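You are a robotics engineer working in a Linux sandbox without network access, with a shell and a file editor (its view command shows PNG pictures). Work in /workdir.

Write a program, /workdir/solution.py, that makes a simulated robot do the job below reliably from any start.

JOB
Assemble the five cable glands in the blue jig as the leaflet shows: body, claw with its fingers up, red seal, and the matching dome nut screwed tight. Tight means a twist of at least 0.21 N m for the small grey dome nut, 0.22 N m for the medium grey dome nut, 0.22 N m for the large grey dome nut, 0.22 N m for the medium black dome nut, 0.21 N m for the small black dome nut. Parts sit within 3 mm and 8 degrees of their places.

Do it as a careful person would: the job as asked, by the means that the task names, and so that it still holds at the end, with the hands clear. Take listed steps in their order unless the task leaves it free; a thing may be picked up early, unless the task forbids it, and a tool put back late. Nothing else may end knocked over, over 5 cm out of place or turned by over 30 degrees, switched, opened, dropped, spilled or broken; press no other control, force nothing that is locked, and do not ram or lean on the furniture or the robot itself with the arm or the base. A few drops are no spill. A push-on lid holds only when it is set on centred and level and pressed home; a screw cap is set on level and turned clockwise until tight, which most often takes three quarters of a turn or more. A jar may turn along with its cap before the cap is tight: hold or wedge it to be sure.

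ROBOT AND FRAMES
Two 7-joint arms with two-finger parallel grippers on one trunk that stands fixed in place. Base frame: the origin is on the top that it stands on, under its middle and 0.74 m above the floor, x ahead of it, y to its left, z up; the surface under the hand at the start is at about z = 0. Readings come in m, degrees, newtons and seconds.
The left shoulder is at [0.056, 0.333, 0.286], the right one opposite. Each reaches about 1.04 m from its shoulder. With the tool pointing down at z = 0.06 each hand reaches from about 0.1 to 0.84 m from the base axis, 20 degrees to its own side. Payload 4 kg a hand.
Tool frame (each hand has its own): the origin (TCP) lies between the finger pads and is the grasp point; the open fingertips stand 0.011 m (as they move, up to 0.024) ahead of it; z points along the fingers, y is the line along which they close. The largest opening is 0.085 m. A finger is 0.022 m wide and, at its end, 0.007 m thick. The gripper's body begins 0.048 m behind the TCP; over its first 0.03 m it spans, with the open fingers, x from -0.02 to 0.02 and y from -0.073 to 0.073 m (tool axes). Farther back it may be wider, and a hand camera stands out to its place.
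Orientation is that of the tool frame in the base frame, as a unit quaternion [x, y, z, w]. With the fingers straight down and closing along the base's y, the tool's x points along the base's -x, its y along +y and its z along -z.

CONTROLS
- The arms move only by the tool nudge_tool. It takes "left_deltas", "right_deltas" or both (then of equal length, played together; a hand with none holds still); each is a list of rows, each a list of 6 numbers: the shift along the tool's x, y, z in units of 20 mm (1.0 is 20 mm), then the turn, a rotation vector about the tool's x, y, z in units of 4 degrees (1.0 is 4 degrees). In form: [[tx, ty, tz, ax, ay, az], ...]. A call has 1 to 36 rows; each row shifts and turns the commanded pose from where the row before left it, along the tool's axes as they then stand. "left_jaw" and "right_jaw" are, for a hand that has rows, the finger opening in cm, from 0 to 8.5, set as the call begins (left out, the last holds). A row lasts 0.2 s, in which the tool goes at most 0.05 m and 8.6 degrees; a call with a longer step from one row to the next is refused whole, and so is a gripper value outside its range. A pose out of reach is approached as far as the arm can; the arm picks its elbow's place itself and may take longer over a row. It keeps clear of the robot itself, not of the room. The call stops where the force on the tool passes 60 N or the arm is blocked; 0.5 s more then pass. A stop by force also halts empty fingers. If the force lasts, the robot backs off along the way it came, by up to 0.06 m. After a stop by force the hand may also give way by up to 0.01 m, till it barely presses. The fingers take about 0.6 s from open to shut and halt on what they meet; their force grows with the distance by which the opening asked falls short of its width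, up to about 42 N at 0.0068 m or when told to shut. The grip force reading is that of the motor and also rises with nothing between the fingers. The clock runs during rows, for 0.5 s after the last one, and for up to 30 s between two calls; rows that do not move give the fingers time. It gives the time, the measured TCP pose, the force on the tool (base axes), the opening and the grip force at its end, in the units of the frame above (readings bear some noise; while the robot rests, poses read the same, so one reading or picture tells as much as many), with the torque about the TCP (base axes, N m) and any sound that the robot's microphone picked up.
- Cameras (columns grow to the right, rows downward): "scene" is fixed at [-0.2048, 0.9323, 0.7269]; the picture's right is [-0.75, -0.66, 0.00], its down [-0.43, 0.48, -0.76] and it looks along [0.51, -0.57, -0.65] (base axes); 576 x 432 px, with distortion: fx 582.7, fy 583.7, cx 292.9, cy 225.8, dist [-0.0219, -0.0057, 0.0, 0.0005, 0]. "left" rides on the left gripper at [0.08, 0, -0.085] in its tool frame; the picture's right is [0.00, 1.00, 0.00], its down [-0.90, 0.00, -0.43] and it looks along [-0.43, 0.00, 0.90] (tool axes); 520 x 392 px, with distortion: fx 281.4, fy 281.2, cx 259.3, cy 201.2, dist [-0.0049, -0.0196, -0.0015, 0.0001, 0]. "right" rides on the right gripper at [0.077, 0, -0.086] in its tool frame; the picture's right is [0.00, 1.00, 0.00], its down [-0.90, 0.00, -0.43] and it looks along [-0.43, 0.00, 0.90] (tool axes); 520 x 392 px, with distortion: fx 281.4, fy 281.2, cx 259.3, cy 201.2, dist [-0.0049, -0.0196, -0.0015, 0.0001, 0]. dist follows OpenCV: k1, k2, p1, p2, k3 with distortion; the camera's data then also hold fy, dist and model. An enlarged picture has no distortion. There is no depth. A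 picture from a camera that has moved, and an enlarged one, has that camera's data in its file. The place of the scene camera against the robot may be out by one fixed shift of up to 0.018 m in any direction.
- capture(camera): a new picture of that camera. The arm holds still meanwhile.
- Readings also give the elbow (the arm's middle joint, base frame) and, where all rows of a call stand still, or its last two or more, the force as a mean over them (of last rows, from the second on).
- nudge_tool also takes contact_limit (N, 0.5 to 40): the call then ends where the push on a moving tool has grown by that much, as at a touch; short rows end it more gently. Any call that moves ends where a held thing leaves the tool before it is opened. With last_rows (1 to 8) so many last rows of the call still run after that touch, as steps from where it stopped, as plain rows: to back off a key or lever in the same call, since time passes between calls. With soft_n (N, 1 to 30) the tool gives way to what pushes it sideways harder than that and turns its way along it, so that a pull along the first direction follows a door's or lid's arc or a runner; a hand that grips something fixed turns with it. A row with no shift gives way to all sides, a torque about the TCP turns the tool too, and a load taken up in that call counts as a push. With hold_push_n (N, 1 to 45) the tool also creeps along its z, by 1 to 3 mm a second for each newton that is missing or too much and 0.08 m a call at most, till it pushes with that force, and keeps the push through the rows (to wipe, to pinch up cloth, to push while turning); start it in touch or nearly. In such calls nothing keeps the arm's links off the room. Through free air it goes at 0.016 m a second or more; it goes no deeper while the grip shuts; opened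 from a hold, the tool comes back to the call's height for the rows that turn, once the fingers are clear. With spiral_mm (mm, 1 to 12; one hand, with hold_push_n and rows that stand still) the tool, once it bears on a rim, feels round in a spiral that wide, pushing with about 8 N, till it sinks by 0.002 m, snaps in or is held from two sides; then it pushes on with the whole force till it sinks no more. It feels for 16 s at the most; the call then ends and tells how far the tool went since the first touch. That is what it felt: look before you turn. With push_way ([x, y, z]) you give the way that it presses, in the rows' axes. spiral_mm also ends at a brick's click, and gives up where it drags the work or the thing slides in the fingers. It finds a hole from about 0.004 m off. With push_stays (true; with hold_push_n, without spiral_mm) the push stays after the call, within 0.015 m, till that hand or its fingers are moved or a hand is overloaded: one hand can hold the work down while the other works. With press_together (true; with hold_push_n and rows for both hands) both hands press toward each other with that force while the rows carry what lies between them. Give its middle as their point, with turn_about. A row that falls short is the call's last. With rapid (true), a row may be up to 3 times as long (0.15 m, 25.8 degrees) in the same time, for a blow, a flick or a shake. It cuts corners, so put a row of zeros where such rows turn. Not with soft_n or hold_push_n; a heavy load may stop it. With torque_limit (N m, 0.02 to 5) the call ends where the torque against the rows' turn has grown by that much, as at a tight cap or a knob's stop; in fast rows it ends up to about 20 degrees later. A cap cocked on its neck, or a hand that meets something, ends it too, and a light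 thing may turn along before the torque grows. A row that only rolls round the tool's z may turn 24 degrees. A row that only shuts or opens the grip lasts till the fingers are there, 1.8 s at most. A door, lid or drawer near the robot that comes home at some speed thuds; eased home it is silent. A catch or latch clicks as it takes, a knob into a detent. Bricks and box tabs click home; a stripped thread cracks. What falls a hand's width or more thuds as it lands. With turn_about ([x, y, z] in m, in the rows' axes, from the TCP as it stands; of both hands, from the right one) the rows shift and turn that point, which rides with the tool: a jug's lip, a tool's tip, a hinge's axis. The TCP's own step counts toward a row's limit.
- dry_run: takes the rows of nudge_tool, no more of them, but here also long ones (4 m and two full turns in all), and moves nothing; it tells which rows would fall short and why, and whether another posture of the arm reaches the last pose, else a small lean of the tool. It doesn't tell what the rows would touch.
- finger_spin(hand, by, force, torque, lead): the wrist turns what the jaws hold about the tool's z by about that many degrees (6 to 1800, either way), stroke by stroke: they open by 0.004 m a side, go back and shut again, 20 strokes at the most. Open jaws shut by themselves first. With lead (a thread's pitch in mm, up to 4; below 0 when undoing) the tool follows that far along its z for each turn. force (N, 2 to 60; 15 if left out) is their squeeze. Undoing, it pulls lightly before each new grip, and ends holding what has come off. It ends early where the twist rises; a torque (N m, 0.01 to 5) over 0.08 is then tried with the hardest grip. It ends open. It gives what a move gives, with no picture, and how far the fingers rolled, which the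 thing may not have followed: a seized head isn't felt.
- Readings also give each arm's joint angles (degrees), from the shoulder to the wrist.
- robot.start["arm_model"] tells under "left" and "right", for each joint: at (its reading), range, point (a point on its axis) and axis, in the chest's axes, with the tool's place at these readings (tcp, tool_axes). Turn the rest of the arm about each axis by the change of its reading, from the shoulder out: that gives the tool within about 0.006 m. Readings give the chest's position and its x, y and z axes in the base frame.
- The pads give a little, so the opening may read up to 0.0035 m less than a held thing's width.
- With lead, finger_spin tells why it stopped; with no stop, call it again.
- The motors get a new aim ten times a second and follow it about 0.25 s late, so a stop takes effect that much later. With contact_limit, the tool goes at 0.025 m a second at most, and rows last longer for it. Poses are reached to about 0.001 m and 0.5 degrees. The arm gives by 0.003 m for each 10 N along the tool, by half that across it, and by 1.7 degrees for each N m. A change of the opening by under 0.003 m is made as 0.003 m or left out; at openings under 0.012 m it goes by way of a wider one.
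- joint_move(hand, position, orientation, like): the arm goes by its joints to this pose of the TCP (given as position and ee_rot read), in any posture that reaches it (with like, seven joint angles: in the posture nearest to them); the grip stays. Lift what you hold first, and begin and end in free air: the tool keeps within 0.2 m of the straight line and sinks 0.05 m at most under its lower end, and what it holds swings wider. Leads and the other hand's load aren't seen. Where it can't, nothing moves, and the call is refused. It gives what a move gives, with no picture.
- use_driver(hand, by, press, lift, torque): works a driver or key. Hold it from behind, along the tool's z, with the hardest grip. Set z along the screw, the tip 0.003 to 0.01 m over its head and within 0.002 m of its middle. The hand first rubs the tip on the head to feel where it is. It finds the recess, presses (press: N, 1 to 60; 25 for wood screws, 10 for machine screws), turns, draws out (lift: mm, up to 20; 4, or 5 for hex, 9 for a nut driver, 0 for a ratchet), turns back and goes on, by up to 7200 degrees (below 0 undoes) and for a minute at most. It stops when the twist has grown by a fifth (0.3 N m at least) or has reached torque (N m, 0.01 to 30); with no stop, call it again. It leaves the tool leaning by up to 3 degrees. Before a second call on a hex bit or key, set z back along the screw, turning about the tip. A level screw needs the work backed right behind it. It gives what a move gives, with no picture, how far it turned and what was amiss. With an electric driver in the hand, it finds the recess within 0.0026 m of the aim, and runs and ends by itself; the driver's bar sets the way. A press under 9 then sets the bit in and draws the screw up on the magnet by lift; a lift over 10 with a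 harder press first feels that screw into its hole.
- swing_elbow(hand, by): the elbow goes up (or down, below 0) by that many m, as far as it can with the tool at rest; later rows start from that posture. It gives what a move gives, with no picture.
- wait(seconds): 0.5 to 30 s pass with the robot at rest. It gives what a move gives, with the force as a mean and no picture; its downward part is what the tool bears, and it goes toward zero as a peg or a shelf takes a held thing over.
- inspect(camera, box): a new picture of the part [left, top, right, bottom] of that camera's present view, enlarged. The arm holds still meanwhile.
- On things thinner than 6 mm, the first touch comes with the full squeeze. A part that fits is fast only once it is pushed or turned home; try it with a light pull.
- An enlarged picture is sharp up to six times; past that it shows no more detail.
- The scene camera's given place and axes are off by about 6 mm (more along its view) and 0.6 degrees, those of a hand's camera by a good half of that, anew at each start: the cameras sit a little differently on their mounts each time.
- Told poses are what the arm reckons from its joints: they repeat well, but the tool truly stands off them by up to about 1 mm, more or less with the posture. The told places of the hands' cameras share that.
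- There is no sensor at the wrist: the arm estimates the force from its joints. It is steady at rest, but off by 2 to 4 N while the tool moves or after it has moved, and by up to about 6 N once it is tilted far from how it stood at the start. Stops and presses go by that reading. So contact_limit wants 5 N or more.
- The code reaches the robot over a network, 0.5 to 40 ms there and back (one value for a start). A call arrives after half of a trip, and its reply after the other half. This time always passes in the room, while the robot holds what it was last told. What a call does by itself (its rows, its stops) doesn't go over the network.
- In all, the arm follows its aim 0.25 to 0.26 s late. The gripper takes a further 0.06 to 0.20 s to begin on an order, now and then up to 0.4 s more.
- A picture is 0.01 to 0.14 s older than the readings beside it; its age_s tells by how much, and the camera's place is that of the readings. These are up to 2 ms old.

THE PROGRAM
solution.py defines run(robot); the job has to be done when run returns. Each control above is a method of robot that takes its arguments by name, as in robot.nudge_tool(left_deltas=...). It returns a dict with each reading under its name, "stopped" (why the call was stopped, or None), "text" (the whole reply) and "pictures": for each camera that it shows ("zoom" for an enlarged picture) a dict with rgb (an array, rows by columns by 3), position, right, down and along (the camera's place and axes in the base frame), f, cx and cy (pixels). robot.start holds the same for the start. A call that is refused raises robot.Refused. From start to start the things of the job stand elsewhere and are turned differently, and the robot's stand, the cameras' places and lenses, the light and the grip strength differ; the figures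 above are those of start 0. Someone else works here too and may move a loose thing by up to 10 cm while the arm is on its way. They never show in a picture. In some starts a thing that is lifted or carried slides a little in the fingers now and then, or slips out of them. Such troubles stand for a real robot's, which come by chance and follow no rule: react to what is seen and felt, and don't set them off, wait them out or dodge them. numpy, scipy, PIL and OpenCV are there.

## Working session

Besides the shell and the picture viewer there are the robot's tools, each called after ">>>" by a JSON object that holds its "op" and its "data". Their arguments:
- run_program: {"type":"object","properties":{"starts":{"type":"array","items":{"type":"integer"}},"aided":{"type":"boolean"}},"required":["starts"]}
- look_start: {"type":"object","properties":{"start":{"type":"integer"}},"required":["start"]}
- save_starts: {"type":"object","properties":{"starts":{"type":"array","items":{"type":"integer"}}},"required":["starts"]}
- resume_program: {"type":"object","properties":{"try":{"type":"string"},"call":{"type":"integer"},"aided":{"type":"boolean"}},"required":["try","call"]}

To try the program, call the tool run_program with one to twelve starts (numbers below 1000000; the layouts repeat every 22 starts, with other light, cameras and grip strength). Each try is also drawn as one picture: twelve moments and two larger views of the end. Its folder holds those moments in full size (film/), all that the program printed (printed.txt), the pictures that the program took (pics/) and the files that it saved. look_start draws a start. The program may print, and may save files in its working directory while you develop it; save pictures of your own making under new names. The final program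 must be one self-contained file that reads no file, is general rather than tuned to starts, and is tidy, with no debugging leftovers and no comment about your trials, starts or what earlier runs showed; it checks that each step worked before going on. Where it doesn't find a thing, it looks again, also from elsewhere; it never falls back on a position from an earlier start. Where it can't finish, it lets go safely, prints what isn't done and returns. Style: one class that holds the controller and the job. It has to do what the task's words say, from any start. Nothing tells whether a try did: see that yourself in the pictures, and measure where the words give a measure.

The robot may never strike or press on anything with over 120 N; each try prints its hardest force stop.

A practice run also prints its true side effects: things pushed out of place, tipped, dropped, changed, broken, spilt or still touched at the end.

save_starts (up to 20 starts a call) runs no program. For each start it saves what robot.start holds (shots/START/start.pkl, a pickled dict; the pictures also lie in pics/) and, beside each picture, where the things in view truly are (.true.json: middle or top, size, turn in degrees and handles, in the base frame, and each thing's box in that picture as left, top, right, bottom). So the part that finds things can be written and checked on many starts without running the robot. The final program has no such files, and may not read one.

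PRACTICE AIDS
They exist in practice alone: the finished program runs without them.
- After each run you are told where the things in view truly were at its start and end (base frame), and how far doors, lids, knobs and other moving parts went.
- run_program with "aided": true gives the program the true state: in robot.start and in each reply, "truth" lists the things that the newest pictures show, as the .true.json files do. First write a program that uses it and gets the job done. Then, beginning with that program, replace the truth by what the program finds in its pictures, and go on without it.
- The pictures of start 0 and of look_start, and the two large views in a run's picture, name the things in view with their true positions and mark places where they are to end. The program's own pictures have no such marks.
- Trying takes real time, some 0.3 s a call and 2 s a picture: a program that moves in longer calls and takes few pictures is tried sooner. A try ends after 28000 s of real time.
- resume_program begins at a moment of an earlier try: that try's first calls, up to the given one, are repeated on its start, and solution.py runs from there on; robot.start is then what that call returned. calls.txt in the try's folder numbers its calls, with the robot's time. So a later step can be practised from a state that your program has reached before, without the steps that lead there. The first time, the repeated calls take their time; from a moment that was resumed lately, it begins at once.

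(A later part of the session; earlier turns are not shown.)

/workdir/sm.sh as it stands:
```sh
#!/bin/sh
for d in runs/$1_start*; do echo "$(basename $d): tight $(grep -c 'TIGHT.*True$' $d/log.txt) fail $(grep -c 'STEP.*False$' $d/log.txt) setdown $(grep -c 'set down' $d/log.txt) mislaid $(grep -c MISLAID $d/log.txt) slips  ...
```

>>> {"op": "run_program", "data": {"starts": [40,41,42,43,44,45,46,47], "aided": true}}

```text
start 40: the program ran to its end; ended at 1127 s after 728 calls; force stops 0; side effects: none; picture: runs/028_start40/film.png
truly, at the start (base frame, m): small grey gland body middle [0.19, 0.515, 0.015], turned -20.0 degrees; small claw middle [0.205, 0.575, 0.009], turned -175.0 degrees; medium grey gland body middle [0.132, 0.692, 0.015], turned -99.0 degrees; medium claw middle [0.146, 0.315, 0.009], turned -132.0 degrees; medium seal middle [0.095, 0.632, 0.008], turned -153.0 degrees; large grey gland body middle [0.352, 0.604, 0.015], turned -98.0 degrees; large claw middle [0.249, 0.747, 0.009], turned -170.0 degrees; large seal middle [0.211, 0.312, 0.008], turned 155.0 degrees; medium black gland body middle [0.107, 0.445, 0.015], turned 21.0 degrees; medium claw middle [0.429, 0.768, 0.009], turned -167.0 degrees; medium seal middle [0.438, 0.194, 0.008], turned -146.0 degrees; small black gland body middle [0.372, 0.502, 0.015], turned 154.0 degrees; small claw middle [0.182, 0.376, 0.009], turned 142.0 degrees; small seal middle [0.359, 0.333, 0.008], turned -63.0 degrees; small grey dome nut middle [0.445, 0.627, 0.012], turned -70.0 degrees; medium grey dome nut middle [0.515, 0.211, 0.012], turned -93.0 degrees
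truly, at the end (base frame, m): small grey gland body middle [0.292, 0.649, 0.021], turned -33.0 degrees; small seal middle [0.293, 0.341, 0.04], turned 92.0 degrees; medium grey gland body middle [0.292, 0.572, 0.021], turned -152.0 degrees; medium claw middle [0.292, 0.418, 0.035], turned 19.0 degrees; medium seal middle [0.293, 0.419, 0.04], turned 145.0 degrees; large grey gland body middle [0.292, 0.495, 0.021], turned -92.0 degrees; large seal middle [0.293, 0.496, 0.04], turned -160.0 degrees; medium black gland body middle [0.292, 0.418, 0.021], turned -32.0 degrees; medium claw middle [0.292, 0.572, 0.035], turned -174.0 degrees; medium seal middle [0.293, 0.573, 0.04], turned -92.0 degrees; small black gland body middle [0.292, 0.341, 0.021], turned 149.0 degrees; small claw middle [0.292, 0.648, 0.035], turned 180.0 degrees; small seal middle [0.292, 0.649, 0.04], turned -11.0 degrees; small grey dome nut middle [0.292, 0.649, 0.04], turned -77.0 degrees; medium grey dome nut middle [0.292, 0.572, 0.04], turned 50.0 degrees; large grey dome nut middle [0.292, 0.495, 0.04], turned 24.0 degrees
All five glands are assembled and tight.

start 41: the program ran to its end; ended at 1185 s after 758 calls; force stops 0; side effects: none; picture: runs/028_start41/film.png
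truly, at the start (base frame, m): small grey gland body middle [0.393, 0.659, 0.015], turned 155.0 degrees; small claw middle [0.202, 0.682, 0.009], turned -46.0 degrees; small seal middle [0.368, 0.415, 0.008], turned 139.0 degrees; medium grey gland body middle [0.353, 0.582, 0.015], turned 174.0 degrees; medium claw middle [0.375, 0.778, 0.009], turned 130.0 degrees; medium seal middle [0.438, 0.276, 0.008], turned 101.0 degrees; large grey gland body middle [0.418, 0.571, 0.015], turned 1.0 degrees; large claw middle [0.078, 0.712, 0.009], turned -140.0 degrees; large seal middle [0.058, 0.582, 0.008], turned 112.0 degrees; medium black gland body middle [0.216, 0.433, 0.015], turned -138.0 degrees; medium claw middle [0.277, 0.781, 0.009], turned -67.0 degrees; medium seal middle [0.374, 0.264, 0.008], turned -152.0 degrees; small black gland body middle [0.166, 0.308, 0.015], turned -72.0 degrees; small claw middle [0.096, 0.651, 0.009], turned 118.0 degrees; small seal middle [0.306, 0.246, 0.008], turned -18.0 degrees; small grey dome nut middle [0.379, 0.487, 0.012], turned 169.0 degrees
truly, at the end (base frame, m): small grey gland body middle [0.292, 0.649, 0.021], turned 147.0 degrees; small claw middle [0.292, 0.649, 0.035], turned -67.0 degrees; small seal middle [0.293, 0.649, 0.04], turned 177.0 degrees; medium grey gland body middle [0.292, 0.572, 0.021], turned -150.0 degrees; medium seal middle [0.29, 0.571, 0.04], turned 159.0 degrees; large grey gland body middle [0.292, 0.495, 0.021], turned 29.0 degrees; large claw middle [0.292, 0.494, 0.035], turned 170.0 degrees; large seal middle [0.292, 0.494, 0.04], turned 51.0 degrees; medium black gland body middle [0.292, 0.418, 0.021], turned -150.0 degrees; medium seal middle [0.291, 0.416, 0.04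], turned -127.0 degrees; small black gland body middle [0.292, 0.341, 0.021], turned -92.0 degrees; small claw middle [0.292, 0.341, 0.035], turned 39.0 degrees; small seal middle [0.292, 0.341, 0.04], turned 4.0 degrees; small grey dome nut middle [0.292, 0.649, 0.04], turned 163.0 degrees; medium grey dome nut middle [0.292, 0.572, 0.04], turned 106.0 degrees; large grey dome nut middle [0.292, 0.495, 0.04], turned 148.0 degrees
All five glands are assembled and tight.

start 42: the program ran to its end; ended at 1099 s after 720 calls; force stops 0; side effects: none; picture: runs/028_start42/film.png
truly, at the start (base frame, m): small grey gland body middle [0.376, 0.405, 0.015], turned 78.0 degrees; small claw middle [0.105, 0.702, 0.009], turned -155.0 degrees; small seal middle [0.367, 0.301, 0.008], turned 138.0 degrees; medium grey gland body middle [0.402, 0.644, 0.015], turned -2.0 degrees; medium claw middle [0.135, 0.587, 0.009], turned -84.0 degrees; medium seal middle [0.417, 0.276, 0.008], turned -107.0 degrees; large grey gland body middle [0.128, 0.517, 0.015], turned -74.0 degrees; large claw middle [0.054, 0.56, 0.009], turned 179.0 degrees; large seal middle [0.142, 0.284, 0.008], turned -115.0 degrees; medium black gland body middle [0.198, 0.615, 0.015], turned -86.0 degrees; medium claw middle [0.197, 0.359, 0.009], turned 122.0 degrees; medium seal middle [0.205, 0.551, 0.008], turned -172.0 degrees; small black gland body middle [0.402, 0.54, 0.015], turned -167.0 degrees; small claw middle [0.21, 0.436, 0.009], turned -16.0 degrees; small seal middle [0.161, 0.412, 0.008], turned 142.0 degrees; small grey dome nut middle [0.393, 0.74, 0.012], turned 94.0 degrees
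truly, at the end (base frame, m): small grey gland body middle [0.292, 0.649, 0.021], turned 88.0 degrees; small claw middle [0.292, 0.649, 0.035], turned 169.0 degrees; small seal middle [0.293, 0.65, 0.04], turned -174.0 degrees; medium grey gland body middle [0.292, 0.572, 0.021], turned 30.0 degrees; medium claw middle [0.293, 0.418, 0.035], turned -147.0 degrees; medium seal middle [0.293, 0.418, 0.04], turned -80.0 degrees; large grey gland body middle [0.292, 0.495, 0.021], turned -89.0 degrees; large seal middle [0.293, 0.496, 0.04], turned 79.0 degrees; medium black gland body middle [0.292, 0.418, 0.021], turned -151.0 degrees; medium claw middle [0.293, 0.572, 0.035], turned 149.0 degrees; medium seal middle [0.293, 0.572, 0.04], turned 171.0 degrees; small black gland body middle [0.292, 0.341, 0.021], turned 148.0 degrees; small claw middle [0.293, 0.341, 0.035], turned -37.0 degrees; small seal middle [0.294, 0.341, 0.04], turned 129.0 degrees; small grey dome nut middle [0.292, 0.649, 0.04], turned 48.0 degrees; medium grey dome nut middle [0.292, 0.572, 0.04], turned 106.0 degrees
All five glands are assembled and tight.

start 43: the program ran to its end; ended at 1116 s after 707 calls; force stops 0; side effects: none; picture: runs/028_start43/film.png
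truly, at the start (base frame, m): small grey gland body middle [0.215, 0.618, 0.015], turned 47.0 degrees; small claw middle [0.489, 0.738, 0.009], turned -109.0 degrees; small seal middle [0.368, 0.353, 0.008], turned 113.0 degrees; medium grey gland body middle [0.409, 0.666, 0.015], turned 82.0 degrees; medium claw middle [0.163, 0.331, 0.009], turned 71.0 degrees; large grey gland body middle [0.369, 0.463, 0.015], turned 15.0 degrees; large claw middle [0.034, 0.722, 0.009], turned 47.0 degrees; large seal middle [0.129, 0.544, 0.008], turned -16.0 degrees; medium black gland body middle [0.386, 0.784, 0.015], turned 140.0 degrees; medium claw middle [0.113, 0.647, 0.009], turned 161.0 degrees; medium seal middle [0.101, 0.475, 0.008], turned 68.0 degrees; small black gland body middle [0.51, 0.229, 0.015], turned -119.0 degrees; small claw middle [0.044, 0.662, 0.009], turned 139.0 degrees; small seal middle [0.141, 0.152, 0.008], turned 24.0 degrees; small grey dome nut middle [0.253, 0.774, 0.012], turned 147.0 degrees; medium grey dome nut middle [0.427, 0.36, 0.012], turned 143.0 degrees
truly, at the end (base frame, m): small grey gland body middle [0.292, 0.649, 0.021], turned 27.0 degrees; small claw middle [0.292, 0.649, 0.035], turned -145.0 degrees; small seal middle [0.292, 0.648, 0.04], turned 147.0 degrees; medium grey gland body middle [0.292, 0.572, 0.021], turned 88.0 degrees; medium claw middle [0.291, 0.417, 0.035], turned -40.0 degrees; medium seal middle [0.292, 0.573, 0.04], turned 44.0 degrees; large grey gland body middle [0.292, 0.495, 0.021], turned 30.0 degrees; large claw middle [0.291, 0.495, 0.035], turned -20.0 degrees; large seal middle [0.291, 0.495, 0.04], turned -70.0 degrees; medium black gland body middle [0.292, 0.418, 0.021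], turned 88.0 degrees; medium claw middle [0.293, 0.572, 0.035], turned 115.0 degrees; medium seal middle [0.291, 0.417, 0.04], turned 5.0 degrees; small black gland body middle [0.292, 0.341, 0.021], turned -33.0 degrees; small seal middle [0.293, 0.34, 0.04], turned 98.0 degrees; small grey dome nut middle [0.292, 0.649, 0.04], turned 102.0 degrees; medium grey dome nut middle [0.292, 0.572, 0.04], turned 159.0 degrees
All five glands are assembled and tight.

start 44: the program ran to its end; ended at 1091 s after 729 calls; force stops 0; side effects: none; picture: runs/028_start44/film.png
truly, at the start (base frame, m): small grey gland body middle [0.185, 0.403, 0.015], turned 48.0 degrees; small claw middle [0.1, 0.531, 0.009], turned -14.0 degrees; small seal middle [0.131, 0.148, 0.008], turned -72.0 degrees; medium grey gland body middle [0.169, 0.605, 0.015], turned -150.0 degrees; medium claw middle [0.456, 0.448, 0.009], turned 67.0 degrees; medium seal middle [0.114, 0.261, 0.008], turned 128.0 degrees; large grey gland body middle [0.386, 0.438, 0.015], turned -180.0 degrees; large claw middle [0.376, 0.592, 0.009], turned 58.0 degrees; large seal middle [0.175, 0.47, 0.008], turned -10.0 degrees; medium claw middle [0.391, 0.68, 0.009], turned -180.0 degrees; medium seal middle [0.29, 0.676, 0.008], turned 175.0 degrees; small black gland body middle [0.356, 0.16, 0.015], turned 173.0 degrees; small claw middle [0.473, 0.585, 0.009], turned 82.0 degrees; small seal middle [0.399, 0.256, 0.008], turned 162.0 degrees; small grey dome nut middle [0.423, 0.501, 0.012], turned -88.0 degrees; medium grey dome nut middle [0.458, 0.252, 0.012], turned -168.0 degrees
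truly, at the end (base frame, m): small grey gland body middle [0.292, 0.549, 0.021], turned 87.0 degrees; small seal middle [0.291, 0.242, 0.04], turned -31.0 degrees; medium grey gland body middle [0.292, 0.472, 0.021], turned 150.0 degrees; medium claw middle [0.291, 0.472, 0.035], turned 71.0 degrees; medium seal middle [0.293, 0.317, 0.04], turned -172.0 degrees; large grey gland body middle [0.292, 0.395, 0.021], turned 149.0 degrees; large seal middle [0.291, 0.394, 0.04], turned -43.0 degrees; medium black gland body middle [0.292, 0.318, 0.021], turned 89.0 degrees; medium claw middle [0.293, 0.318, 0.035], turned 131.0 degrees; medium seal middle [0.291, 0.472, 0.04], turned 135.0 degrees; small black gland body middle [0.292, 0.241, 0.021], turned -153.0 degrees; small seal middle [0.292, 0.548, 0.04], turned -134.0 degrees; small grey dome nut middle [0.292, 0.549, 0.04], turned -87.0 degrees; medium grey dome nut middle [0.292, 0.472, 0.04], turned 144.0 degrees; large grey dome nut middle [0.292, 0.395, 0.04], turned -99.0 degrees; medium black dome nut middle [0.292, 0.318, 0.04], turned 171.0 degrees
All five glands are assembled and tight.

start 45: the program ran to its end; ended at 1141 s after 751 calls; force stops 0; side effects: none; picture: runs/028_start45/film.png
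truly, at the start (base frame, m): small grey gland body middle [0.442, 0.634, 0.015], turned -70.0 degrees; small claw middle [0.463, 0.709, 0.009], turned -36.0 degrees; small seal middle [0.464, 0.174, 0.008], turned -141.0 degrees; medium grey gland body middle [0.448, 0.459, 0.015], turned 59.0 degrees; medium claw middle [0.316, 0.686, 0.009], turned -162.0 degrees; medium seal middle [0.339, 0.207, 0.008], turned 51.0 degrees; large grey gland body middle [0.356, 0.438, 0.015], turned -131.0 degrees; large claw middle [0.137, 0.709, 0.009], turned 145.0 degrees; medium black gland body middle [0.15, 0.389, 0.015], turned -127.0 degrees; medium claw middle [0.432, 0.533, 0.009], turned -58.0 degrees; medium seal middle [0.197, 0.582, 0.008], turned -16.0 degrees; small black gland body middle [0.564, 0.203, 0.015], turned 42.0 degrees; small claw middle [0.384, 0.733, 0.009], turned 94.0 degrees; small seal middle [0.047, 0.439, 0.008], turned 5.0 degrees; small grey dome nut middle [0.088, 0.628, 0.012], turned 166.0 degrees; medium grey dome nut middle [0.438, 0.233, 0.012], turned -19.0 degrees
truly, at the end (base frame, m): small grey gland body middle [0.292, 0.599, 0.021], turned -32.0 degrees; small claw middle [0.292, 0.599, 0.035], turned -33.0 degrees; small seal middle [0.292, 0.29, 0.04], turned -132.0 degrees; medium grey gland body middle [0.292, 0.522, 0.021], turned 89.0 degrees; medium seal middle [0.293, 0.522, 0.04], turned 109.0 degrees; large grey gland body middle [0.292, 0.445, 0.021], turned -150.0 degrees; large claw middle [0.291, 0.444, 0.035], turned 84.0 degrees; large seal middle [0.291, 0.444, 0.04], turned 5.0 degrees; medium black gland body middle [0.292, 0.368, 0.021], turned -151.0 degrees; medium claw middle [0.292, 0.522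, 0.035], turned -45.0 degrees; medium seal middle [0.293, 0.367, 0.04], turned -74.0 degrees; small black gland body middle [0.292, 0.291, 0.021], turned 148.0 degrees; small grey dome nut middle [0.292, 0.599, 0.04], turned 97.0 degrees; medium grey dome nut middle [0.292, 0.522, 0.04], turned -12.0 degrees; large grey dome nut middle [0.292, 0.445, 0.04], turned -149.0 degrees; medium black dome nut middle [0.292, 0.368, 0.04], turned 74.0 degrees
All five glands are assembled and tight.

start 46: the program ran to its end; ended at 1422 s after 852 calls; force stops 0; side effects: none; picture: runs/028_start46/film.png
truly, at the start (base frame, m): small grey gland body middle [0.366, 0.384, 0.015], turned 6.0 degrees; small claw middle [0.008, 0.718, 0.009], turned -51.0 degrees; small seal middle [0.4, 0.281, 0.008], turned -27.0 degrees; medium grey gland body middle [0.44, 0.641, 0.015], turned 142.0 degrees; medium claw middle [0.151, 0.284, 0.009], turned 169.0 degrees; medium seal middle [0.364, 0.642, 0.008], turned 103.0 degrees; large grey gland body middle [0.352, 0.542, 0.015], turned -147.0 degrees; large claw middle [0.113, 0.482, 0.009], turned 64.0 degrees; large seal middle [0.194, 0.436, 0.008], turned -129.0 degrees; medium black gland body middle [0.119, 0.582, 0.015], turned -172.0 degrees; medium claw middle [0.096, 0.66, 0.009], turned 176.0 degrees; medium seal middle [0.198, 0.526, 0.008], turned 67.0 degrees; small black gland body middle [0.238, 0.281, 0.015], turned 5.0 degrees; small claw middle [0.185, 0.617, 0.009], turned -113.0 degrees; small seal middle [0.379, 0.327, 0.008], turned 106.0 degrees; small grey dome nut middle [0.164, 0.742, 0.012], turned 119.0 degrees
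truly, at the end (base frame, m): small grey gland body middle [0.292, 0.649, 0.021], turned 28.0 degrees; small claw middle [0.293, 0.341, 0.035], turned -148.0 degrees; small seal middle [0.293, 0.649, 0.04], turned 26.0 degrees; medium grey gland body middle [0.292, 0.572, 0.021], turned 150.0 degrees; medium claw middle [0.292, 0.572, 0.035], turned -90.0 degrees; medium seal middle [0.292, 0.572, 0.04], turned 102.0 degrees; large grey gland body middle [0.292, 0.495, 0.021], turned -150.0 degrees; large claw middle [0.292, 0.495, 0.035], turned 18.0 degrees; large seal middle [0.292, 0.495, 0.04], turned -146.0 degrees; medium black gland body middle [0.292, 0.418, 0.021], turned 149.0 degrees; medium claw middle [0.291, 0.418, 0.035], turned 109.0 degrees; small black gland body middle [0.292, 0.341, 0.021], turned 27.0 degrees; small claw middle [0.293, 0.649, 0.035], turned -135.0 degrees; small seal middle [0.293, 0.341, 0.04], turned 109.0 degrees; small grey dome nut middle [0.292, 0.649, 0.04], turned 46.0 degrees; medium grey dome nut middle [0.292, 0.572, 0.04], turned 163.0 degrees
All five glands are assembled and tight.

start 47: the program ran to its end; ended at 1230 s after 782 calls; force stops 0; side effects: none; picture: runs/028_start47/film.png
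truly, at the start (base frame, m): small grey gland body middle [0.38, 0.223, 0.015], turned -176.0 degrees; small claw middle [0.348, 0.504, 0.009], turned -126.0 degrees; small seal middle [0.38, 0.079, 0.008], turned -103.0 degrees; medium grey gland body middle [0.281, 0.548, 0.015], turned -95.0 degrees; medium claw middle [0.123, 0.269, 0.009], turned -20.0 degrees; medium seal middle [0.186, 0.248, 0.008], turned -133.0 degrees; large grey gland body middle [0.174, 0.375, 0.015], turned -130.0 degrees; large claw middle [0.403, 0.555, 0.009], turned 66.0 degrees; medium black gland body middle [0.377, 0.4, 0.015], turned -158.0 degrees; medium seal middle [0.169, 0.165, 0.008], turned 108.0 degrees; small black gland body middle [0.401, 0.161, 0.015], turned 150.0 degrees; small claw middle [0.193, 0.101, 0.009], turned -27.0 degrees; small seal middle [0.42, 0.018, 0.008], turned 133.0 degrees; small grey dome nut middle [0.455, 0.37, 0.012], turned -77.0 degrees; medium grey dome nut middle [0.491, 0.021, 0.012], turned 32.0 degrees; large grey dome nut middle [0.437, 0.289, 0.012], turned -82.0 degrees
truly, at the end (base frame, m): small grey gland body middle [0.292, 0.449, 0.021], turned -93.0 degrees; small seal middle [0.292, 0.141, 0.04], turned -117.0 degrees; medium grey gland body middle [0.292, 0.372, 0.021], turned -151.0 degrees; medium claw middle [0.292, 0.217, 0.035], turned 32.0 degrees; medium seal middle [0.292, 0.217, 0.04], turned -134.0 degrees; large grey gland body middle [0.292, 0.295, 0.021], turned -150.0 degrees; large claw middle [0.293, 0.295, 0.035], turned 25.0 degrees; large seal middle [0.293, 0.295, 0.04], turned -121.0 degrees; medium black gland body middle [0.292, 0.218, 0.021], turned 150.0 degrees; medium claw middle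 [0.293, 0.372, 0.035], turned -127.0 degrees; medium seal middle [0.293, 0.371, 0.04], turned 164.0 degrees; small black gland body middle [0.292, 0.141, 0.021], turned 148.0 degrees; small claw middle [0.292, 0.141, 0.035], turned -23.0 degrees; small seal middle [0.291, 0.449, 0.04], turned -178.0 degrees; small grey dome nut middle [0.292, 0.449, 0.04], turned -43.0 degrees; medium grey dome nut middle [0.292, 0.372, 0.04], turned 123.0 degrees
All five glands are assembled and tight.
```

```bash
cd /workdir; ./sm.sh 028; grep -h -E "calibrated|REFUSED|CRASH|MISLAID|RECOVERED|feel " runs/028_start*/log.txt | cut -c1-220; ls runs/028_start40 runs/028_start40/film
```

```text
028_start40: tight 5 fail 3 setdown 3 mislaid 0 slips 0 rescue 0 t 1126
028_start41: tight 5 fail 4 setdown 3 mislaid 4 slips 1 rescue 1 t 1183
028_start42: tight 5 fail 2 setdown 2 mislaid 0 slips 0 rescue 0 t 1098
028_start43: tight 5 fail 2 setdown 2 mislaid 0 slips 0 rescue 0 t 1115
028_start44: tight 5 fail 2 setdown 2 mislaid 0 slips 0 rescue 0 t 1089
028_start45: tight 5 fail 4 setdown 3 mislaid 1 slips 0 rescue 0 t 1139
028_start46: tight 5 fail 4 setdown 3 mislaid 1 slips 0 rescue 1 t 1420
028_start47: tight 5 fail 2 setdown 3 mislaid 2 slips 0 rescue 1 t 1229
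30 calibrated 18 0.06
33 calibrated 18 0.03
96   MISLAID body 1 [0.352, 0.581, 0.0] None
104 RECOVERED body 1 [0.41, 0.542, 0.0]
233   feel [-1.7, 0.2, -1.9] [1.1, -1.9, 6.8] None t: 232.9
237   MISLAID body 0 [0.292, 0.34, 0.006] None
270   MISLAID body 0 [0.4, 0.195, 0.005] None
278 RECOVERED body 0 [0.396, 0.198, 0.0]
307   feel [-0.5, 1.2, -4.3] [-0.1, 1.6, 0.6] stopped in row 1 (left hand): it sank and bears again, or is held from two sides; the commanded pose is now the measured one t: 306.7
322   MISLAID claw 2 [0.078, 0.711, 0.045] stopped in row 3 (left hand): the held thing left the tool; the commanded pose is now the measured one
330 RECOVERED claw 2 [0.078, 0.712, 0.0]
31 calibrated 18 0.05
495   REFUSED row 1 steps farther than a row can; nothing moved {'left_deltas': [[0.116638, -0.013749, -0.038035, 0.0, 0.0, 3.749496], [0.0, 0.0, -0.0, 0.0, 0.0, 3.749496], [0.0, 0.0, 0.0, 0.0, 0.0, 3.749496], [0.0, 0.0,
851   REFUSED row 1 steps farther than a row can; nothing moved {'left_deltas': [[0.088376, 0.004688, -0.063461, 0.0, 0.0, 3.752133], [0.0, 0.0, 0.0, 0.0, 0.0, 3.752133], [0.0, 0.0, 0.0, 0.0, 0.0, 3.752133], [0.0, 0.0, 0
32 calibrated 18 0.06
29 calibrated 18 0.06
31 calibrated 18 0.07
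92   MISLAID body 1 [0.447, 0.458, 0.0] None
100 RECOVERED body 1 [0.393, 0.482, 0.0]
34 calibrated 18 0.04
402   MISLAID claw 1 [0.293, 0.417, 0.0] None
32 calibrated 18 0.06
198   MISLAID body 1 [0.292, 0.217, 0.006] None
232   MISLAID body 1 [0.193, 0.022, 0.004] None
241 RECOVERED body 1 [0.191, 0.024, 0.0]
runs/028_start40:
calls.txt
film
film.png
log.txt
pics
printed.txt
solution.py
views.pkl

runs/028_start40/film:
00_0s.png
01_47s.png
02_92s.png
03_134s.png
04_193s.png
05_276s.png
06_345s.png
07_487s.png
08_671s.png
09_826s.png
10_969s.png
11_1127s.png
```

View /workdir/runs/028_start46/film.png

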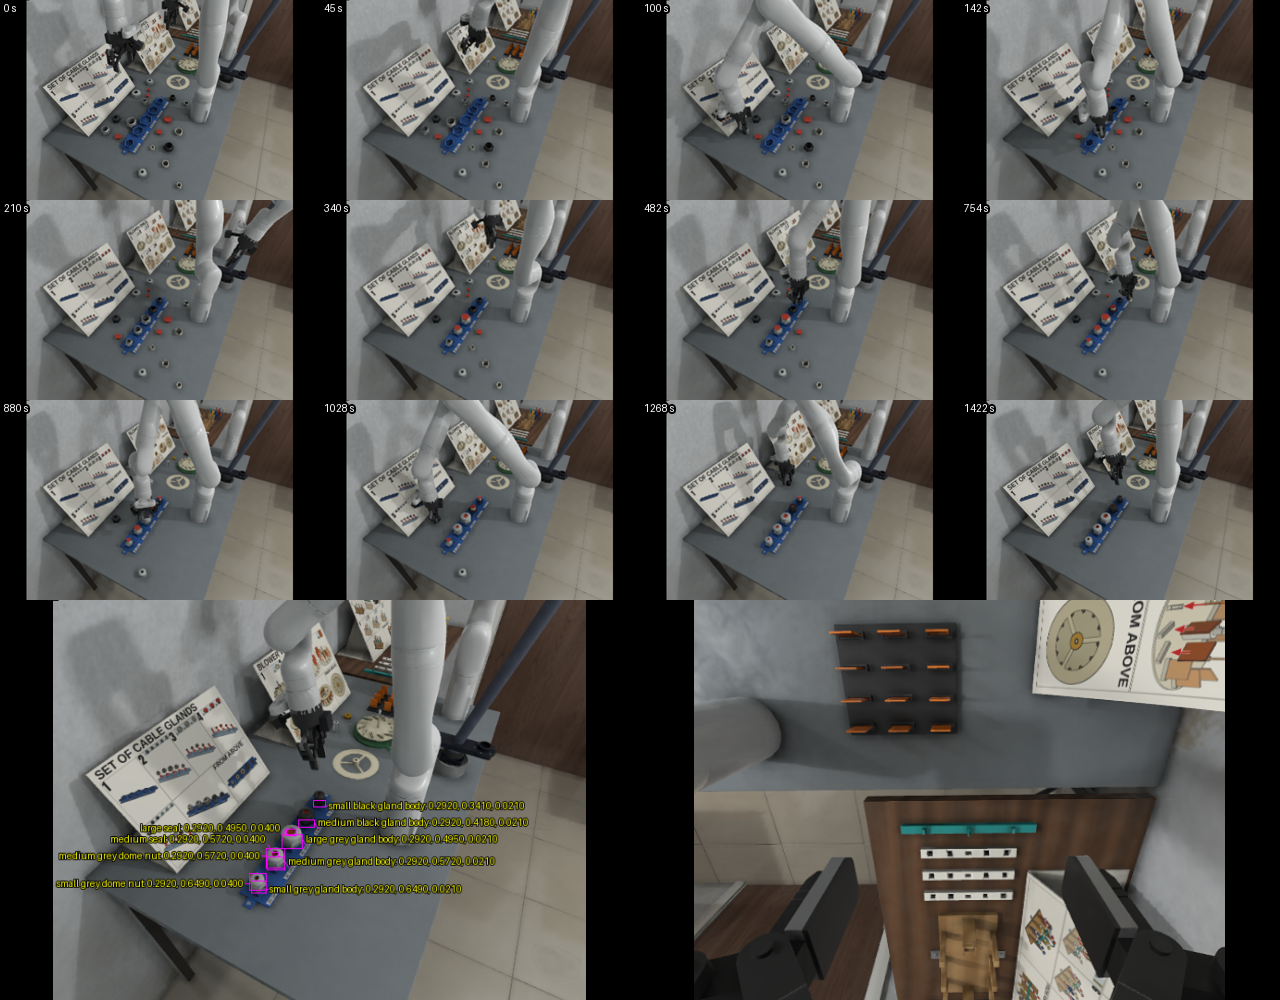

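```bash
cd /workdir; awk '$1>=455 && $1<=510' runs/028_start42/log.txt | cut -c1-230; echo; awk '$1>=205 && $1<=330' runs/028_start41/log.txt | cut -c1-260
```

```text
456   track 0.81 0.0 off [-0.683, 0.162, 0.815]
456   aside 11
456   refine body 0.86 [0.146, 0.089] off [-0.574, 0.123, 0.793]
460   lower left -0.9 [-0.295, -0.532] [0.3, 0.1, -0.8] None
460   track 0.87 0.0 off [-0.189, 0.43, 0.798]
462   seated nut 2 0.87 [-0.013, -0.125] tilt 0.2 0.87
462 STEP nut 2 False True
462   stroke (np.float64(2.0489268038560287), 0, np.float64(-210.1037921379428), 180)
473   lower left -0.0 [0.211, -0.366] [-0.4, -1.1, -2.3] None
479   turn 180 w -0.2 z 0.2 [-1.99, 0.73] [-2.7, 1.7, 5.5] -0.17 None
490   turn 360 w -0.2 z -1.4 [-3.29, 1.93] [-3.1, 5.5, 2.2] -0.06 None
495   REFUSED row 1 steps farther than a row can; nothing moved {'left_deltas': [[0.116638, -0.013749, -0.038035, 0.0, 0.0, 3.749496], [0.0, 0.0, -0.0, 0.0, 0.0, 3.749496], [0.0, 0.0, 0.0, 0.0, 0.0, 3.749496], [0.0, 0.0, 0.0, 0.0,
495   turn 360 w 2.0 z -0.7 [4.81, -3.37] [4.1, -3.3, 1.8] -0.09 row 1 steps farther than a row can; noth

207   lower left 0.5 [0.061, 0.306] [-0.2, 1.5, 0.7] None
208   grip -0.5 27.3 0.57 [0.064, 0.1]
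209   carry 0 1 9 gap 0.026
212   track 0.66 0.5 off [-0.444, 0.152, -0.291]
212   aside 14
212   refine pocket 0.75 [0.107, -0.198] off [-0.429, 0.117, -0.251]
216   lower left 3.6 [0.898, 0.014] [-1.0, 1.7, 1.7] stopped in row 5 (left hand): the force on the tool changed by as much as was asked; the commanded pose now lies on the row's line, as far along as the tool got
233   feel [-1.7, 0.2, -1.9] [1.1, -1.9, 6.8] None t: 232.9
233   track 0.63 2.0 off [-0.036, 0.15, -0.026] [-0.32, -0.0, -1.48] [0.5, -0.95, 2.52] w -1.2
236   seated body 0 0.39 [-2.96, 0.27] tilt 5.9 0.46
236 STEP body 0 True True
237   seated body 0 0.33 [-2.8, 1.57] tilt 2.9 0.46
237   MISLAID body 0 [0.292, 0.34, 0.006] None
239   close [([0.291, 0.34, 0.011], 1, 0.58), ([0.277, 0.349, -0.001], 30, 0.45), ([0.29, 0.341, 0.03], 168, 0.44)]
246   close [([0.291, 0.34, 0.012], 1, 0.6), ([0.292, 0.34, 0.042], 179, 0.39), ([0.29, 0.346, 0.043], 152, 0.32)]
246   pinned [0.291, 0.34, 0.012] tilt 1 0.60 low 11.4
246   rescue ('1.19', 0.033, 0.047, -10, [0.004, -0.0, 0.041])
259   lower left -0.2 [0.47, -0.247] [-0.8, 0.5, 1.5] None
261   grip -7.5 20.1 0.30 [2.96, 1.05]
262   carry 0 1 7 gap 0.033
262   set down [0.404, 0.195, 0.041] tilt 0 lean -9 0.6
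262   carry 0 1 7 gap 0.033
265   track 0.79 0.2 off [-0.303, 0.358, 0.384]
268   lower left 5.5 [-0.99, 0.34] [0.1, 1.7, 2.1] stopped in row 13 (left hand): the force on the tool changed by as much as was asked; the commanded pose now lies on the row's line, as far along as the tool got
268   track 0.80 0.9 off [-0.662, 0.237, 0.203]
270   MISLAID body 0 [0.4, 0.195, 0.005] None
272   close [([0.395, 0.199, 0.025], 177, 0.61), ([0.395, 0.198, -0.001], 1, 0.57), ([0.394, 0.186, 0.001], 26, 0.42)]
278   close [([0.396, 0.198, 0.001], 1, 0.67), ([0.395, 0.198, 0.027], 178, 0.53), ([0.394, 0.187, 0.0], 24, 0.38)]
278   pinned [0.396, 0.198, 0.001] tilt 1 0.67 low 0.8
278 RECOVERED body 0 [0.396, 0.198, 0.0]
285 look body 0 [0.396, 0.198] seal1:0.91 body0b:0.70 slant 1
285   refine body 0.74 [-0.175, -0.078] off [0.45, 0.869, -0.29]
285   plan ('0.59', 0.014, np.True_, -12)
289   hover 0.67 [-0.487, -0.098] off [-0.202, 0.004, 0.446]
292   lower left 0.4 [0.318, -0.08] [0.4, 1.2, 2.2] None
293   grip -0.5 27.0 0.55 [-0.271, 0.186]
295   carry 0 1 8 gap 0.026
297   track 0.87 0.1 off [-0.317, 0.372, -0.22]
297   aside 14
297   refine pocket 0.76 [0.11, -0.021] off [-0.086, 0.389, -0.253]
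301   lower left 2.6 [0.181, 0.17] [0.8, 2.5, 1.7] stopped in row 5 (left hand): the force on the tool changed by as much as was asked; the commanded pose now lies on the row's line, as far along as the tool got
307   feel [-0.5, 1.2, -4.3] [-0.1, 1.6, 0.6] stopped in row 1 (left hand): it sank and bears again, or is held from two sides; the commanded pose is now the measured one t: 306.7
307   track 0.83 0.1 off [-0.107, 0.172, -0.103]
309   seated body 0 0.65 [-0.416, -0.451] tilt 6.9 0.61
309 STEP body 0 True True
314 look claw 2 [0.077, 0.712] claw2:0.67 claw0:0.67 slant 1
314   refine claw 0.70 [-0.326, -0.002] off [0.104, -0.682, 0.204]
314   plan ('0.03', 0.014, np.True_, 0)
316   hover 0.72 [-0.364, -0.085] off [0.18, -0.213, -0.086]
320   lower left -0.9 [-0.221, 0.072] [0.3, 2.3, -1.0] None
321   grip -0.9 20.6 0.57 [-0.417, 0.169]
322   MISLAID claw 2 [0.078, 0.711, 0.045] stopped in row 3 (left hand): the held thing left the tool; the commanded pose is now the measured one
322 STEP claw 2 False False
323   close [([0.078, 0.712, -0.001], 1, 0.7), ([0.077, 0.712, 0.016], 177, 0.6), ([0.076, 0.713, 0.02], 154, 0.34)]
330   close [([0.078, 0.712, 0.001], 0, 0.8), ([0.078, 0.712, 0.018], 180, 0.59), ([0.076, 0.711, 0.017], 158, 0.32)]
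330   pinned [0.078, 0.712, 0.001] tilt 0 0.80 low 0.5
330 RECOVERED claw 2 [0.078, 0.712, 0.0]
```

```bash
cd /workdir; awk '$1>=178 && $1<=262' runs/028_start47/log.txt | cut -c1-260; echo; grep -E "^[0-9]+ survey" runs/028_start46/log.txt | cut -c1-600;  awk '$1>=320 && $1<=720' runs/028_start46/log.txt | grep -v survey | cut -c1-220
```

```text
178   seated body 1 0.73 [-0.532, 0.382] tilt 2.0 0.79
178 STEP body 1 False True
179 look body 1 [0.378, 0.4] body1b:0.76 slant 11
179   refine body 0.75 [0.229, -0.259] off [0.542, 0.061, 0.307]
179   plan ('0.28', 0.014, np.True_, 0)
182   hover 0.72 [-0.248, 0.262] off [-0.001, 0.138, -0.251]
185   lower left -0.6 [-0.346, -0.43] [-1.0, -0.2, 1.4] None
186   grip -0.5 17.4 0.69 [0.392, 0.191]
188   carry 0 1 8 gap 0.012
190   track 0.76 0.2 off [-0.629, 0.119, 0.801]
190   aside 21
190   refine pocket 0.71 [-0.238, -0.367] off [-0.62, 0.11, 0.9]
193   lower left 0.4 [-1.02, 0.66] [-2.6, 2.4, 3.9] None
193   track 0.80 3.5 off [-1.11, -0.3, -0.1] [2.56, -0.0, -0.78] [-0.0, 6.49, 0.09] w -0.5
196   seated body 1 0.54 [-2.28, 0.08] tilt 9.0 0.71
196 STEP body 1 True True
198   seated body 1 0.51 [-1.63, -0.79] tilt 8.8 0.65
198   MISLAID body 1 [0.292, 0.217, 0.006] None
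200   close [([0.291, 0.218, 0.012], 3, 0.56), ([0.297, 0.215, 0.0], 19, 0.5), ([0.288, 0.219, 0.033], 165, 0.46)]
207   close [([0.294, 0.216, 0.009], 9, 0.58), ([0.29, 0.219, 0.037], 168, 0.4), ([0.283, 0.213, 0.008], 22, 0.38)]
207   pinned [0.294, 0.216, 0.009] tilt 9 0.58 low 6.6
207   rescue ('2.30', np.float64(0.0358), 0.056, -8, [0.003, 0.002, 0.041])
221   lower left -0.9 [-0.221, -0.178] [-0.3, 1.6, 0.3] None
223   grip -1.3 16.9 0.51 [1.99, -1.02]
224   carry 0 1 9 gap 0.030
224   set down [0.192, 0.022, 0.04] tilt 0 lean -7 0.7
224   carry 0 1 9 gap 0.030
227   track 0.74 0.4 off [0.22, -0.368, 0.277]
230   lower left 4.3 [-0.0, 0.018] [-0.1, 0.4, 0.7] stopped in row 13 (left hand): the force on the tool changed by as much as was asked; the commanded pose now lies on the row's line, as far along as the tool got
230   track 0.67 3.8 off [-0.231, -0.44, 0.252] [2.87, -0.0, -0.49] [-0.08, 7.84, -1.26] w -1.3
232   MISLAID body 1 [0.193, 0.022, 0.004] None
234   close [([0.191, 0.024, -0.0], 1, 0.8), ([0.191, 0.024, 0.025], 176, 0.75), ([0.179, 0.02, -0.002], 26, 0.47)]
241   close [([0.191, 0.024, 0.001], 0, 0.78), ([0.191, 0.024, 0.026], 179, 0.59), ([0.18, 0.021, 0.001], 25, 0.44)]
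241   pinned [0.191, 0.024, 0.001] tilt 0 0.78 low 0.6
241 RECOVERED body 1 [0.191, 0.024, 0.0]
250 look body 1 [0.191, 0.024] body1b:0.84 slant 1
250   refine body 0.84 [0.289, -0.0] off [0.261, 0.18, 0.547]
250   plan ('0.29', 0.014, np.True_, 0)
253   hover 0.72 [-0.632, -0.1] off [-0.198, -0.075, 0.131]
256   lower left -0.9 [-0.17, -0.257] [-2.3, -0.8, -0.5] None
258   grip -1.1 16.8 0.69 [-0.557, 0.228]
259   carry 0 1 9 gap 0.026
262   track 0.87 0.3 off [-0.443, -0.032, 0.603]
262   aside 18
262   refine pocket 0.77 [-0.229, -0.147] off [-0.545, -0.019, 0.683]

70 survey body0b(0.238,0.281):0.69 body0(0.367,0.383):0.76 body0(0.096,0.662):0.58 body0b(0.116,0.485):0.68 body1(0.440,0.642):0.91 body1b(0.118,0.582):0.71 body2(0.353,0.542):0.90 claw0(0.007,0.718):0.68 claw0(0.184,0.617):0.66 claw1(0.151,0.283):0.68 nut0b(0.562,0.242):0.65 nut0(0.164,0.742):0.85 nut1b(0.440,0.555):0.63 nut1(0.433,0.212):0.90 nut2(0.450,0.345):0.85 seal0(0.379,0.328):0.92 seal0(0.400,0.280):0.93 seal1(0.364,0.642):0.87 seal1(0.198,0.526):0.88 seal2(0.195,0.436):0.82
210 survey body0b(0.297,0.293):0.41 body0(0.101,0.657):0.66 claw0(0.007,0.718):0.68 claw0(0.185,0.617):0.62 claw1(0.149,0.284):0.74 claw2(0.114,0.480):0.77 nut0(0.164,0.742):0.85 nut0b(0.562,0.241):0.65 nut1(0.433,0.212):0.90 nut1b(0.440,0.555):0.64 nut2(0.450,0.342):0.84 seal0(0.400,0.280):0.93 seal0(0.379,0.326):0.86 seal1(0.365,0.640):0.89 seal1(0.199,0.524):0.87 seal2(0.196,0.434):0.86
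361 survey body0b(0.297,0.293):0.41 body0(0.101,0.658):0.71 claw0(0.185,0.617):0.62 claw0(0.010,0.716):0.67 nut0b(0.562,0.241):0.64 nut0(0.166,0.741):0.83 nut1(0.433,0.212):0.90 nut1b(0.440,0.555):0.65 nut2(0.450,0.342):0.82 seal0(0.400,0.280):0.93 seal0(0.379,0.326):0.86 seal1(0.199,0.524):0.89
402 survey body0b(0.297,0.293):0.41 body0(0.101,0.658):0.71 claw0(0.185,0.617):0.62 claw0(0.010,0.716):0.67 nut0b(0.562,0.241):0.64 nut0(0.165,0.741):0.80 nut1(0.433,0.212):0.90 nut1b(0.441,0.555):0.64 nut2(0.450,0.344):0.82 seal0(0.379,0.326):0.86 seal0(0.400,0.280):0.92 seal1(0.199,0.525):0.90
633 survey body0b(0.297,0.293):0.41 claw0(0.185,0.617):0.62 claw0(0.009,0.717):0.69 claw1(0.098,0.659):0.88 nut0b(0.562,0.241):0.63 nut0(0.166,0.741):0.82 nut1(0.433,0.212):0.90 nut1b(0.441,0.554):0.65 nut2(0.450,0.342):0.83 seal0(0.379,0.326):0.86 seal0(0.400,0.280):0.92 seal1(0.199,0.524):0.88
320   carry 0 1 6 gap 0.016
322   track 0.89 0.3 off [-0.177, 0.242, 0.177]
322   aside 7
322   refine claw 0.75 [0.878, 0.525] off [-0.137, 0.238, 0.187]
325   lower left -0.3 [-0.052, 0.007] [-0.8, -0.2, 1.1] None
325   track 0.87 0.2 off [-0.013, 0.004, 0.417]
327   seated seal 1 0.83 [-0.064, 0.111] tilt 2.1 0.85
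327 STEP seal 1 False True
361 furniture [[[0.18, -0.61, -1.0], [0.38, -0.36, 0.27]], [[0.21, -0.22, -1.0], [0.41, 0.22, 0.27]], [[0.22, -0.54, -1.0], [0.42, -0.39, 0.27]], [[0.27, -0.19, -1.0], [0.47, -0.02, 0.27]]] [(array([ 0.269, -0.094]), 0.0
402 furniture [[[0.18, -0.61, -1.0], [0.38, -0.36, 0.27]], [[0.21, -0.22, -1.0], [0.41, 0.22, 0.27]], [[0.22, -0.54, -1.0], [0.42, -0.39, 0.27]], [[0.27, -0.19, -1.0], [0.47, -0.02, 0.27]]] [(array([ 0.269, -0.094]), 0.0
402   MISLAID claw 1 [0.293, 0.417, 0.0] None
402 STEP claw 1 True False
408   close [([0.293, 0.417, 0.027], 171, 0.63), ([0.293, 0.417, 0.027], 8, 0.57), ([0.292, 0.418, 0.021], 142, 0.38)]
416   close [([0.293, 0.417, 0.028], 172, 0.49), ([0.294, 0.418, 0.028], 161, 0.42), ([0.293, 0.417, 0.026], 8, 0.41)]
416   pinned [0.293, 0.417, 0.028] tilt 172 0.49 low 8.2
430 examine claw 1 [0.293, 0.475, 0.0] [([0.293, 0.418, 0.03], 165, 0.64), ([0.293, 0.419, 0.032], 142, 0.56), ([0.292, 0.418, 0.027], 146, 0.55)]
437   close [([0.293, 0.418, 0.029], 169, 0.62), ([0.293, 0.417, 0.027], 7, 0.54), ([0.292, 0.416, 0.009], 6, 0.54)]
448   close [([0.293, 0.418, 0.029], 178, 0.55), ([0.293, 0.418, 0.028], 7, 0.45), ([0.299, 0.418, 0.01], 17, 0.35)]
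448   pinned [0.293, 0.418, 0.029] tilt 178 0.55 low 10.0
448   rescue None
456   close [([0.293, 0.417, 0.026], 172, 0.57), ([0.293, 0.417, 0.029], 8, 0.49), ([0.293, 0.418, 0.026], 162, 0.39)]
468   close [([0.293, 0.417, 0.029], 172, 0.35), ([0.293, 0.417, 0.028], 7, 0.35), ([0.292, 0.418, 0.031], 158, 0.33)]
477 examine claw 1 [0.293, 0.475, 0.0] [([0.294, 0.419, 0.036], 165, 0.67), ([0.294, 0.418, 0.012], 4, 0.59), ([0.291, 0.416, 0.019], 14, 0.59)]
482   close [([0.293, 0.418, 0.028], 173, 0.6), ([0.294, 0.418, 0.011], 2, 0.53), ([0.294, 0.419, 0.046], 163, 0.38)]
493   close [([0.293, 0.418, 0.028], 178, 0.39), ([0.292, 0.418, 0.026], 2, 0.37), ([0.292, 0.419, 0.025], 151, 0.26)]
493   pinned [0.293, 0.418, 0.028] tilt 178 0.39 low 9.1
503 examine claw 1 [0.293, 0.235, 0.0] [([0.402, 0.286, -0.016], 167, 0.72), ([0.403, 0.288, -0.027], 12, 0.7), ([0.399, 0.278, 0.016], 13, 0.6)]
508   close [([0.402, 0.286, -0.017], 167, 0.37), ([0.404, 0.288, -0.031], 13, 0.37), ([0.402, 0.281, 0.004], 11, 0.32)]
515 examine claw 1 [0.483, 0.475, 0.0] [([0.337, 0.521, 0.032], 85, 0.5), ([0.339, 0.544, 0.037], 117, 0.31), ([0.344, 0.54, 0.058], 116, 0.29)]
519   close [([0.333, 0.544, 0.012], 95, 0.32), ([0.334, 0.549, 0.016], 112, 0.26), ([0.337, 0.546, 0.041], 94, 0.26)]
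526 examine claw 1 [0.083, 0.475, 0.0] [([0.199, 0.526, 0.012], 169, 0.7), ([0.194, 0.527, 0.036], 170, 0.6), ([0.194, 0.526, 0.029], 163, 0.6)]
535   close [([0.199, 0.526, 0.016], 164, 0.48), ([0.196, 0.526, 0.004], 15, 0.46), ([0.198, 0.526, 0.018], 170, 0.45)]
545   close [([0.198, 0.526, 0.014], 165, 0.41), ([0.198, 0.526, 0.016], 170, 0.4), ([0.198, 0.524, 0.002], 7, 0.38)]
545   pinned [0.198, 0.526, 0.014] tilt 165 0.41 low -7.1
556 examine claw 1 [0.483, 0.235, 0.0] [([0.45, 0.346, 0.027], 167, 0.31), ([0.451, 0.349, 0.013], 13, 0.29), ([0.451, 0.348, 0.017], 16, 0.27)]
563 examine claw 1 [0.292, 0.705, 0.0] [([0.29, 0.648, 0.038], 9, 0.46), ([0.287, 0.649, 0.061], 174, 0.45), ([0.286, 0.651, 0.036], 24, 0.4)]
568   close [([0.289, 0.648, 0.032], 170, 0.37), ([0.289, 0.649, 0.014], 4, 0.32), ([0.331, 0.629, 0.015], 96, 0.16)]
579 examine claw 1 [0.088, 0.213, 0.0] [([0.26, 0.313, -0.001], 61, 0.31), ([0.246, 0.291, 0.032], 62, 0.28), ([0.253, 0.315, 0.019], 37, 0.24)]
587 examine claw 1 [0.482, 0.705, 0.0] [([0.339, 0.667, 0.032], 13, 0.37), ([0.334, 0.668, 0.01], 12, 0.35), ([0.345, 0.666, 0.052], 166, 0.34)]
594 examine claw 1 [0.082, 0.705, 0.0] [([-0.097, 0.646, 0.041], 63, 0.33), ([-0.114, 0.634, 0.008], 63, 0.31), ([-0.123, 0.625, 0.022], 68, 0.25)]
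633 furniture [[[0.18, -0.61, -1.0], [0.38, -0.36, 0.27]], [[0.21, -0.22, -1.0], [0.41, 0.22, 0.27]], [[0.22, -0.54, -1.0], [0.42, -0.39, 0.27]], [[0.27, -0.19, -1.0], [0.47, -0.02, 0.27]]] [(array([ 0.269, -0.094]), 0.0
643 look claw 1 [0.098, 0.659]  slant 2
660 look claw 1 [0.095, 0.661] claw1:0.73 slant 11
660   refine claw 0.75 [0.261, -0.094] off [0.088, -0.724, 0.57]
660   plan ('0.19', 0.014, np.True_, 0)
664   hover 0.71 [-0.556, 0.137] off [-0.576, -0.013, -0.204]
667   lower left -0.7 [0.297, -0.043] [-0.7, -1.5, 0.8] None
668   grip -0.7 19.4 0.62 [-0.565, 0.132]
669   carry 0 1 11 gap 0.012
672   track 0.78 0.1 off [-0.604, 0.455, 0.22]
672   aside 22
672   refine body 0.55 [-0.326, -0.262] off [-0.643, 0.555, 0.284]
675   lower left -0.1 [0.111, -0.142] [-1.2, 0.4, -0.4] None
675   track 0.80 0.3 off [0.329, 0.323, 0.116]
677   seated claw 1 0.66 [-0.275, -0.045] tilt 0.1 0.66
677 STEP claw 1 True True
680 look seal 1 [0.199, 0.524] seal1:0.92 slant 11
680   refine seal 0.91 [-0.061, -0.081] off [-0.251, -0.548, 0.284]
680   plan ('0.37', 0.014, np.True_, -12)
686   hover 0.85 [-0.788, -0.372] off [-0.091, 0.604, -0.241]
689   lower left 0.2 [-0.03, -0.196] [-1.3, -0.5, 0.8] None
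690   grip -1.4 15.6 0.62 [-0.97, 0.11]
692   carry 0 1 5 gap 0.036
693   track 0.84 0.1 off [-0.457, 0.615, -0.818]
693   aside 17
693   refine claw 0.76 [0.533, 0.234] off [-0.104, 0.334, -0.768]
696   lower left 0.3 [-0.322, -0.146] [-0.7, -0.4, 0.1] None
696   track 0.76 0.2 off [-0.23, -0.049, -0.058]
698   seated seal 1 0.78 [-0.64, 0.333] tilt 2.4 0.80
698 STEP seal 1 True True
701 look claw 0 [0.185, 0.617] claw0:0.70 slant 11
701   refine claw 0.71 [0.016, 0.137] off [0.362, -0.461, -0.6]
701   plan ('0.01', 0.014, np.True_, 0)
704   hover 0.69 [-0.394, -0.084] off [-0.184, 0.242, 0.42]
707   lower left -1.0 [-0.243, -0.272] [-1.3, 0.4, 0.6] None
708   grip -0.4 19.6 0.47 [-1.29, 0.14]
709   carry 0 1 3 gap 0.023
711   track 0.73 0.1 off [-0.379, 0.697, 0.647]
711   aside 6
711   refine body 0.84 [0.388, -0.118] off [-0.351, 0.672, 0.646]
714   lower left -0.4 [0.189, -0.105] [-1.9, 0.7, 0.5] None
714   track 0.74 0.2 off [0.06, 0.328, 0.186]
716   seated claw 0 0.60 [-0.95, -0.09] tilt 3.3 0.58
716 STEP claw 0 False True
720 look seal 0 [0.4, 0.28] seal0:0.92 seal0:0.91 slant 2
720   refine seal 0.93 [0.217, -0.059] off [0.366, 0.625, 0.298]
720   plan ('0.02', 0.014, np.True_, 0)
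```

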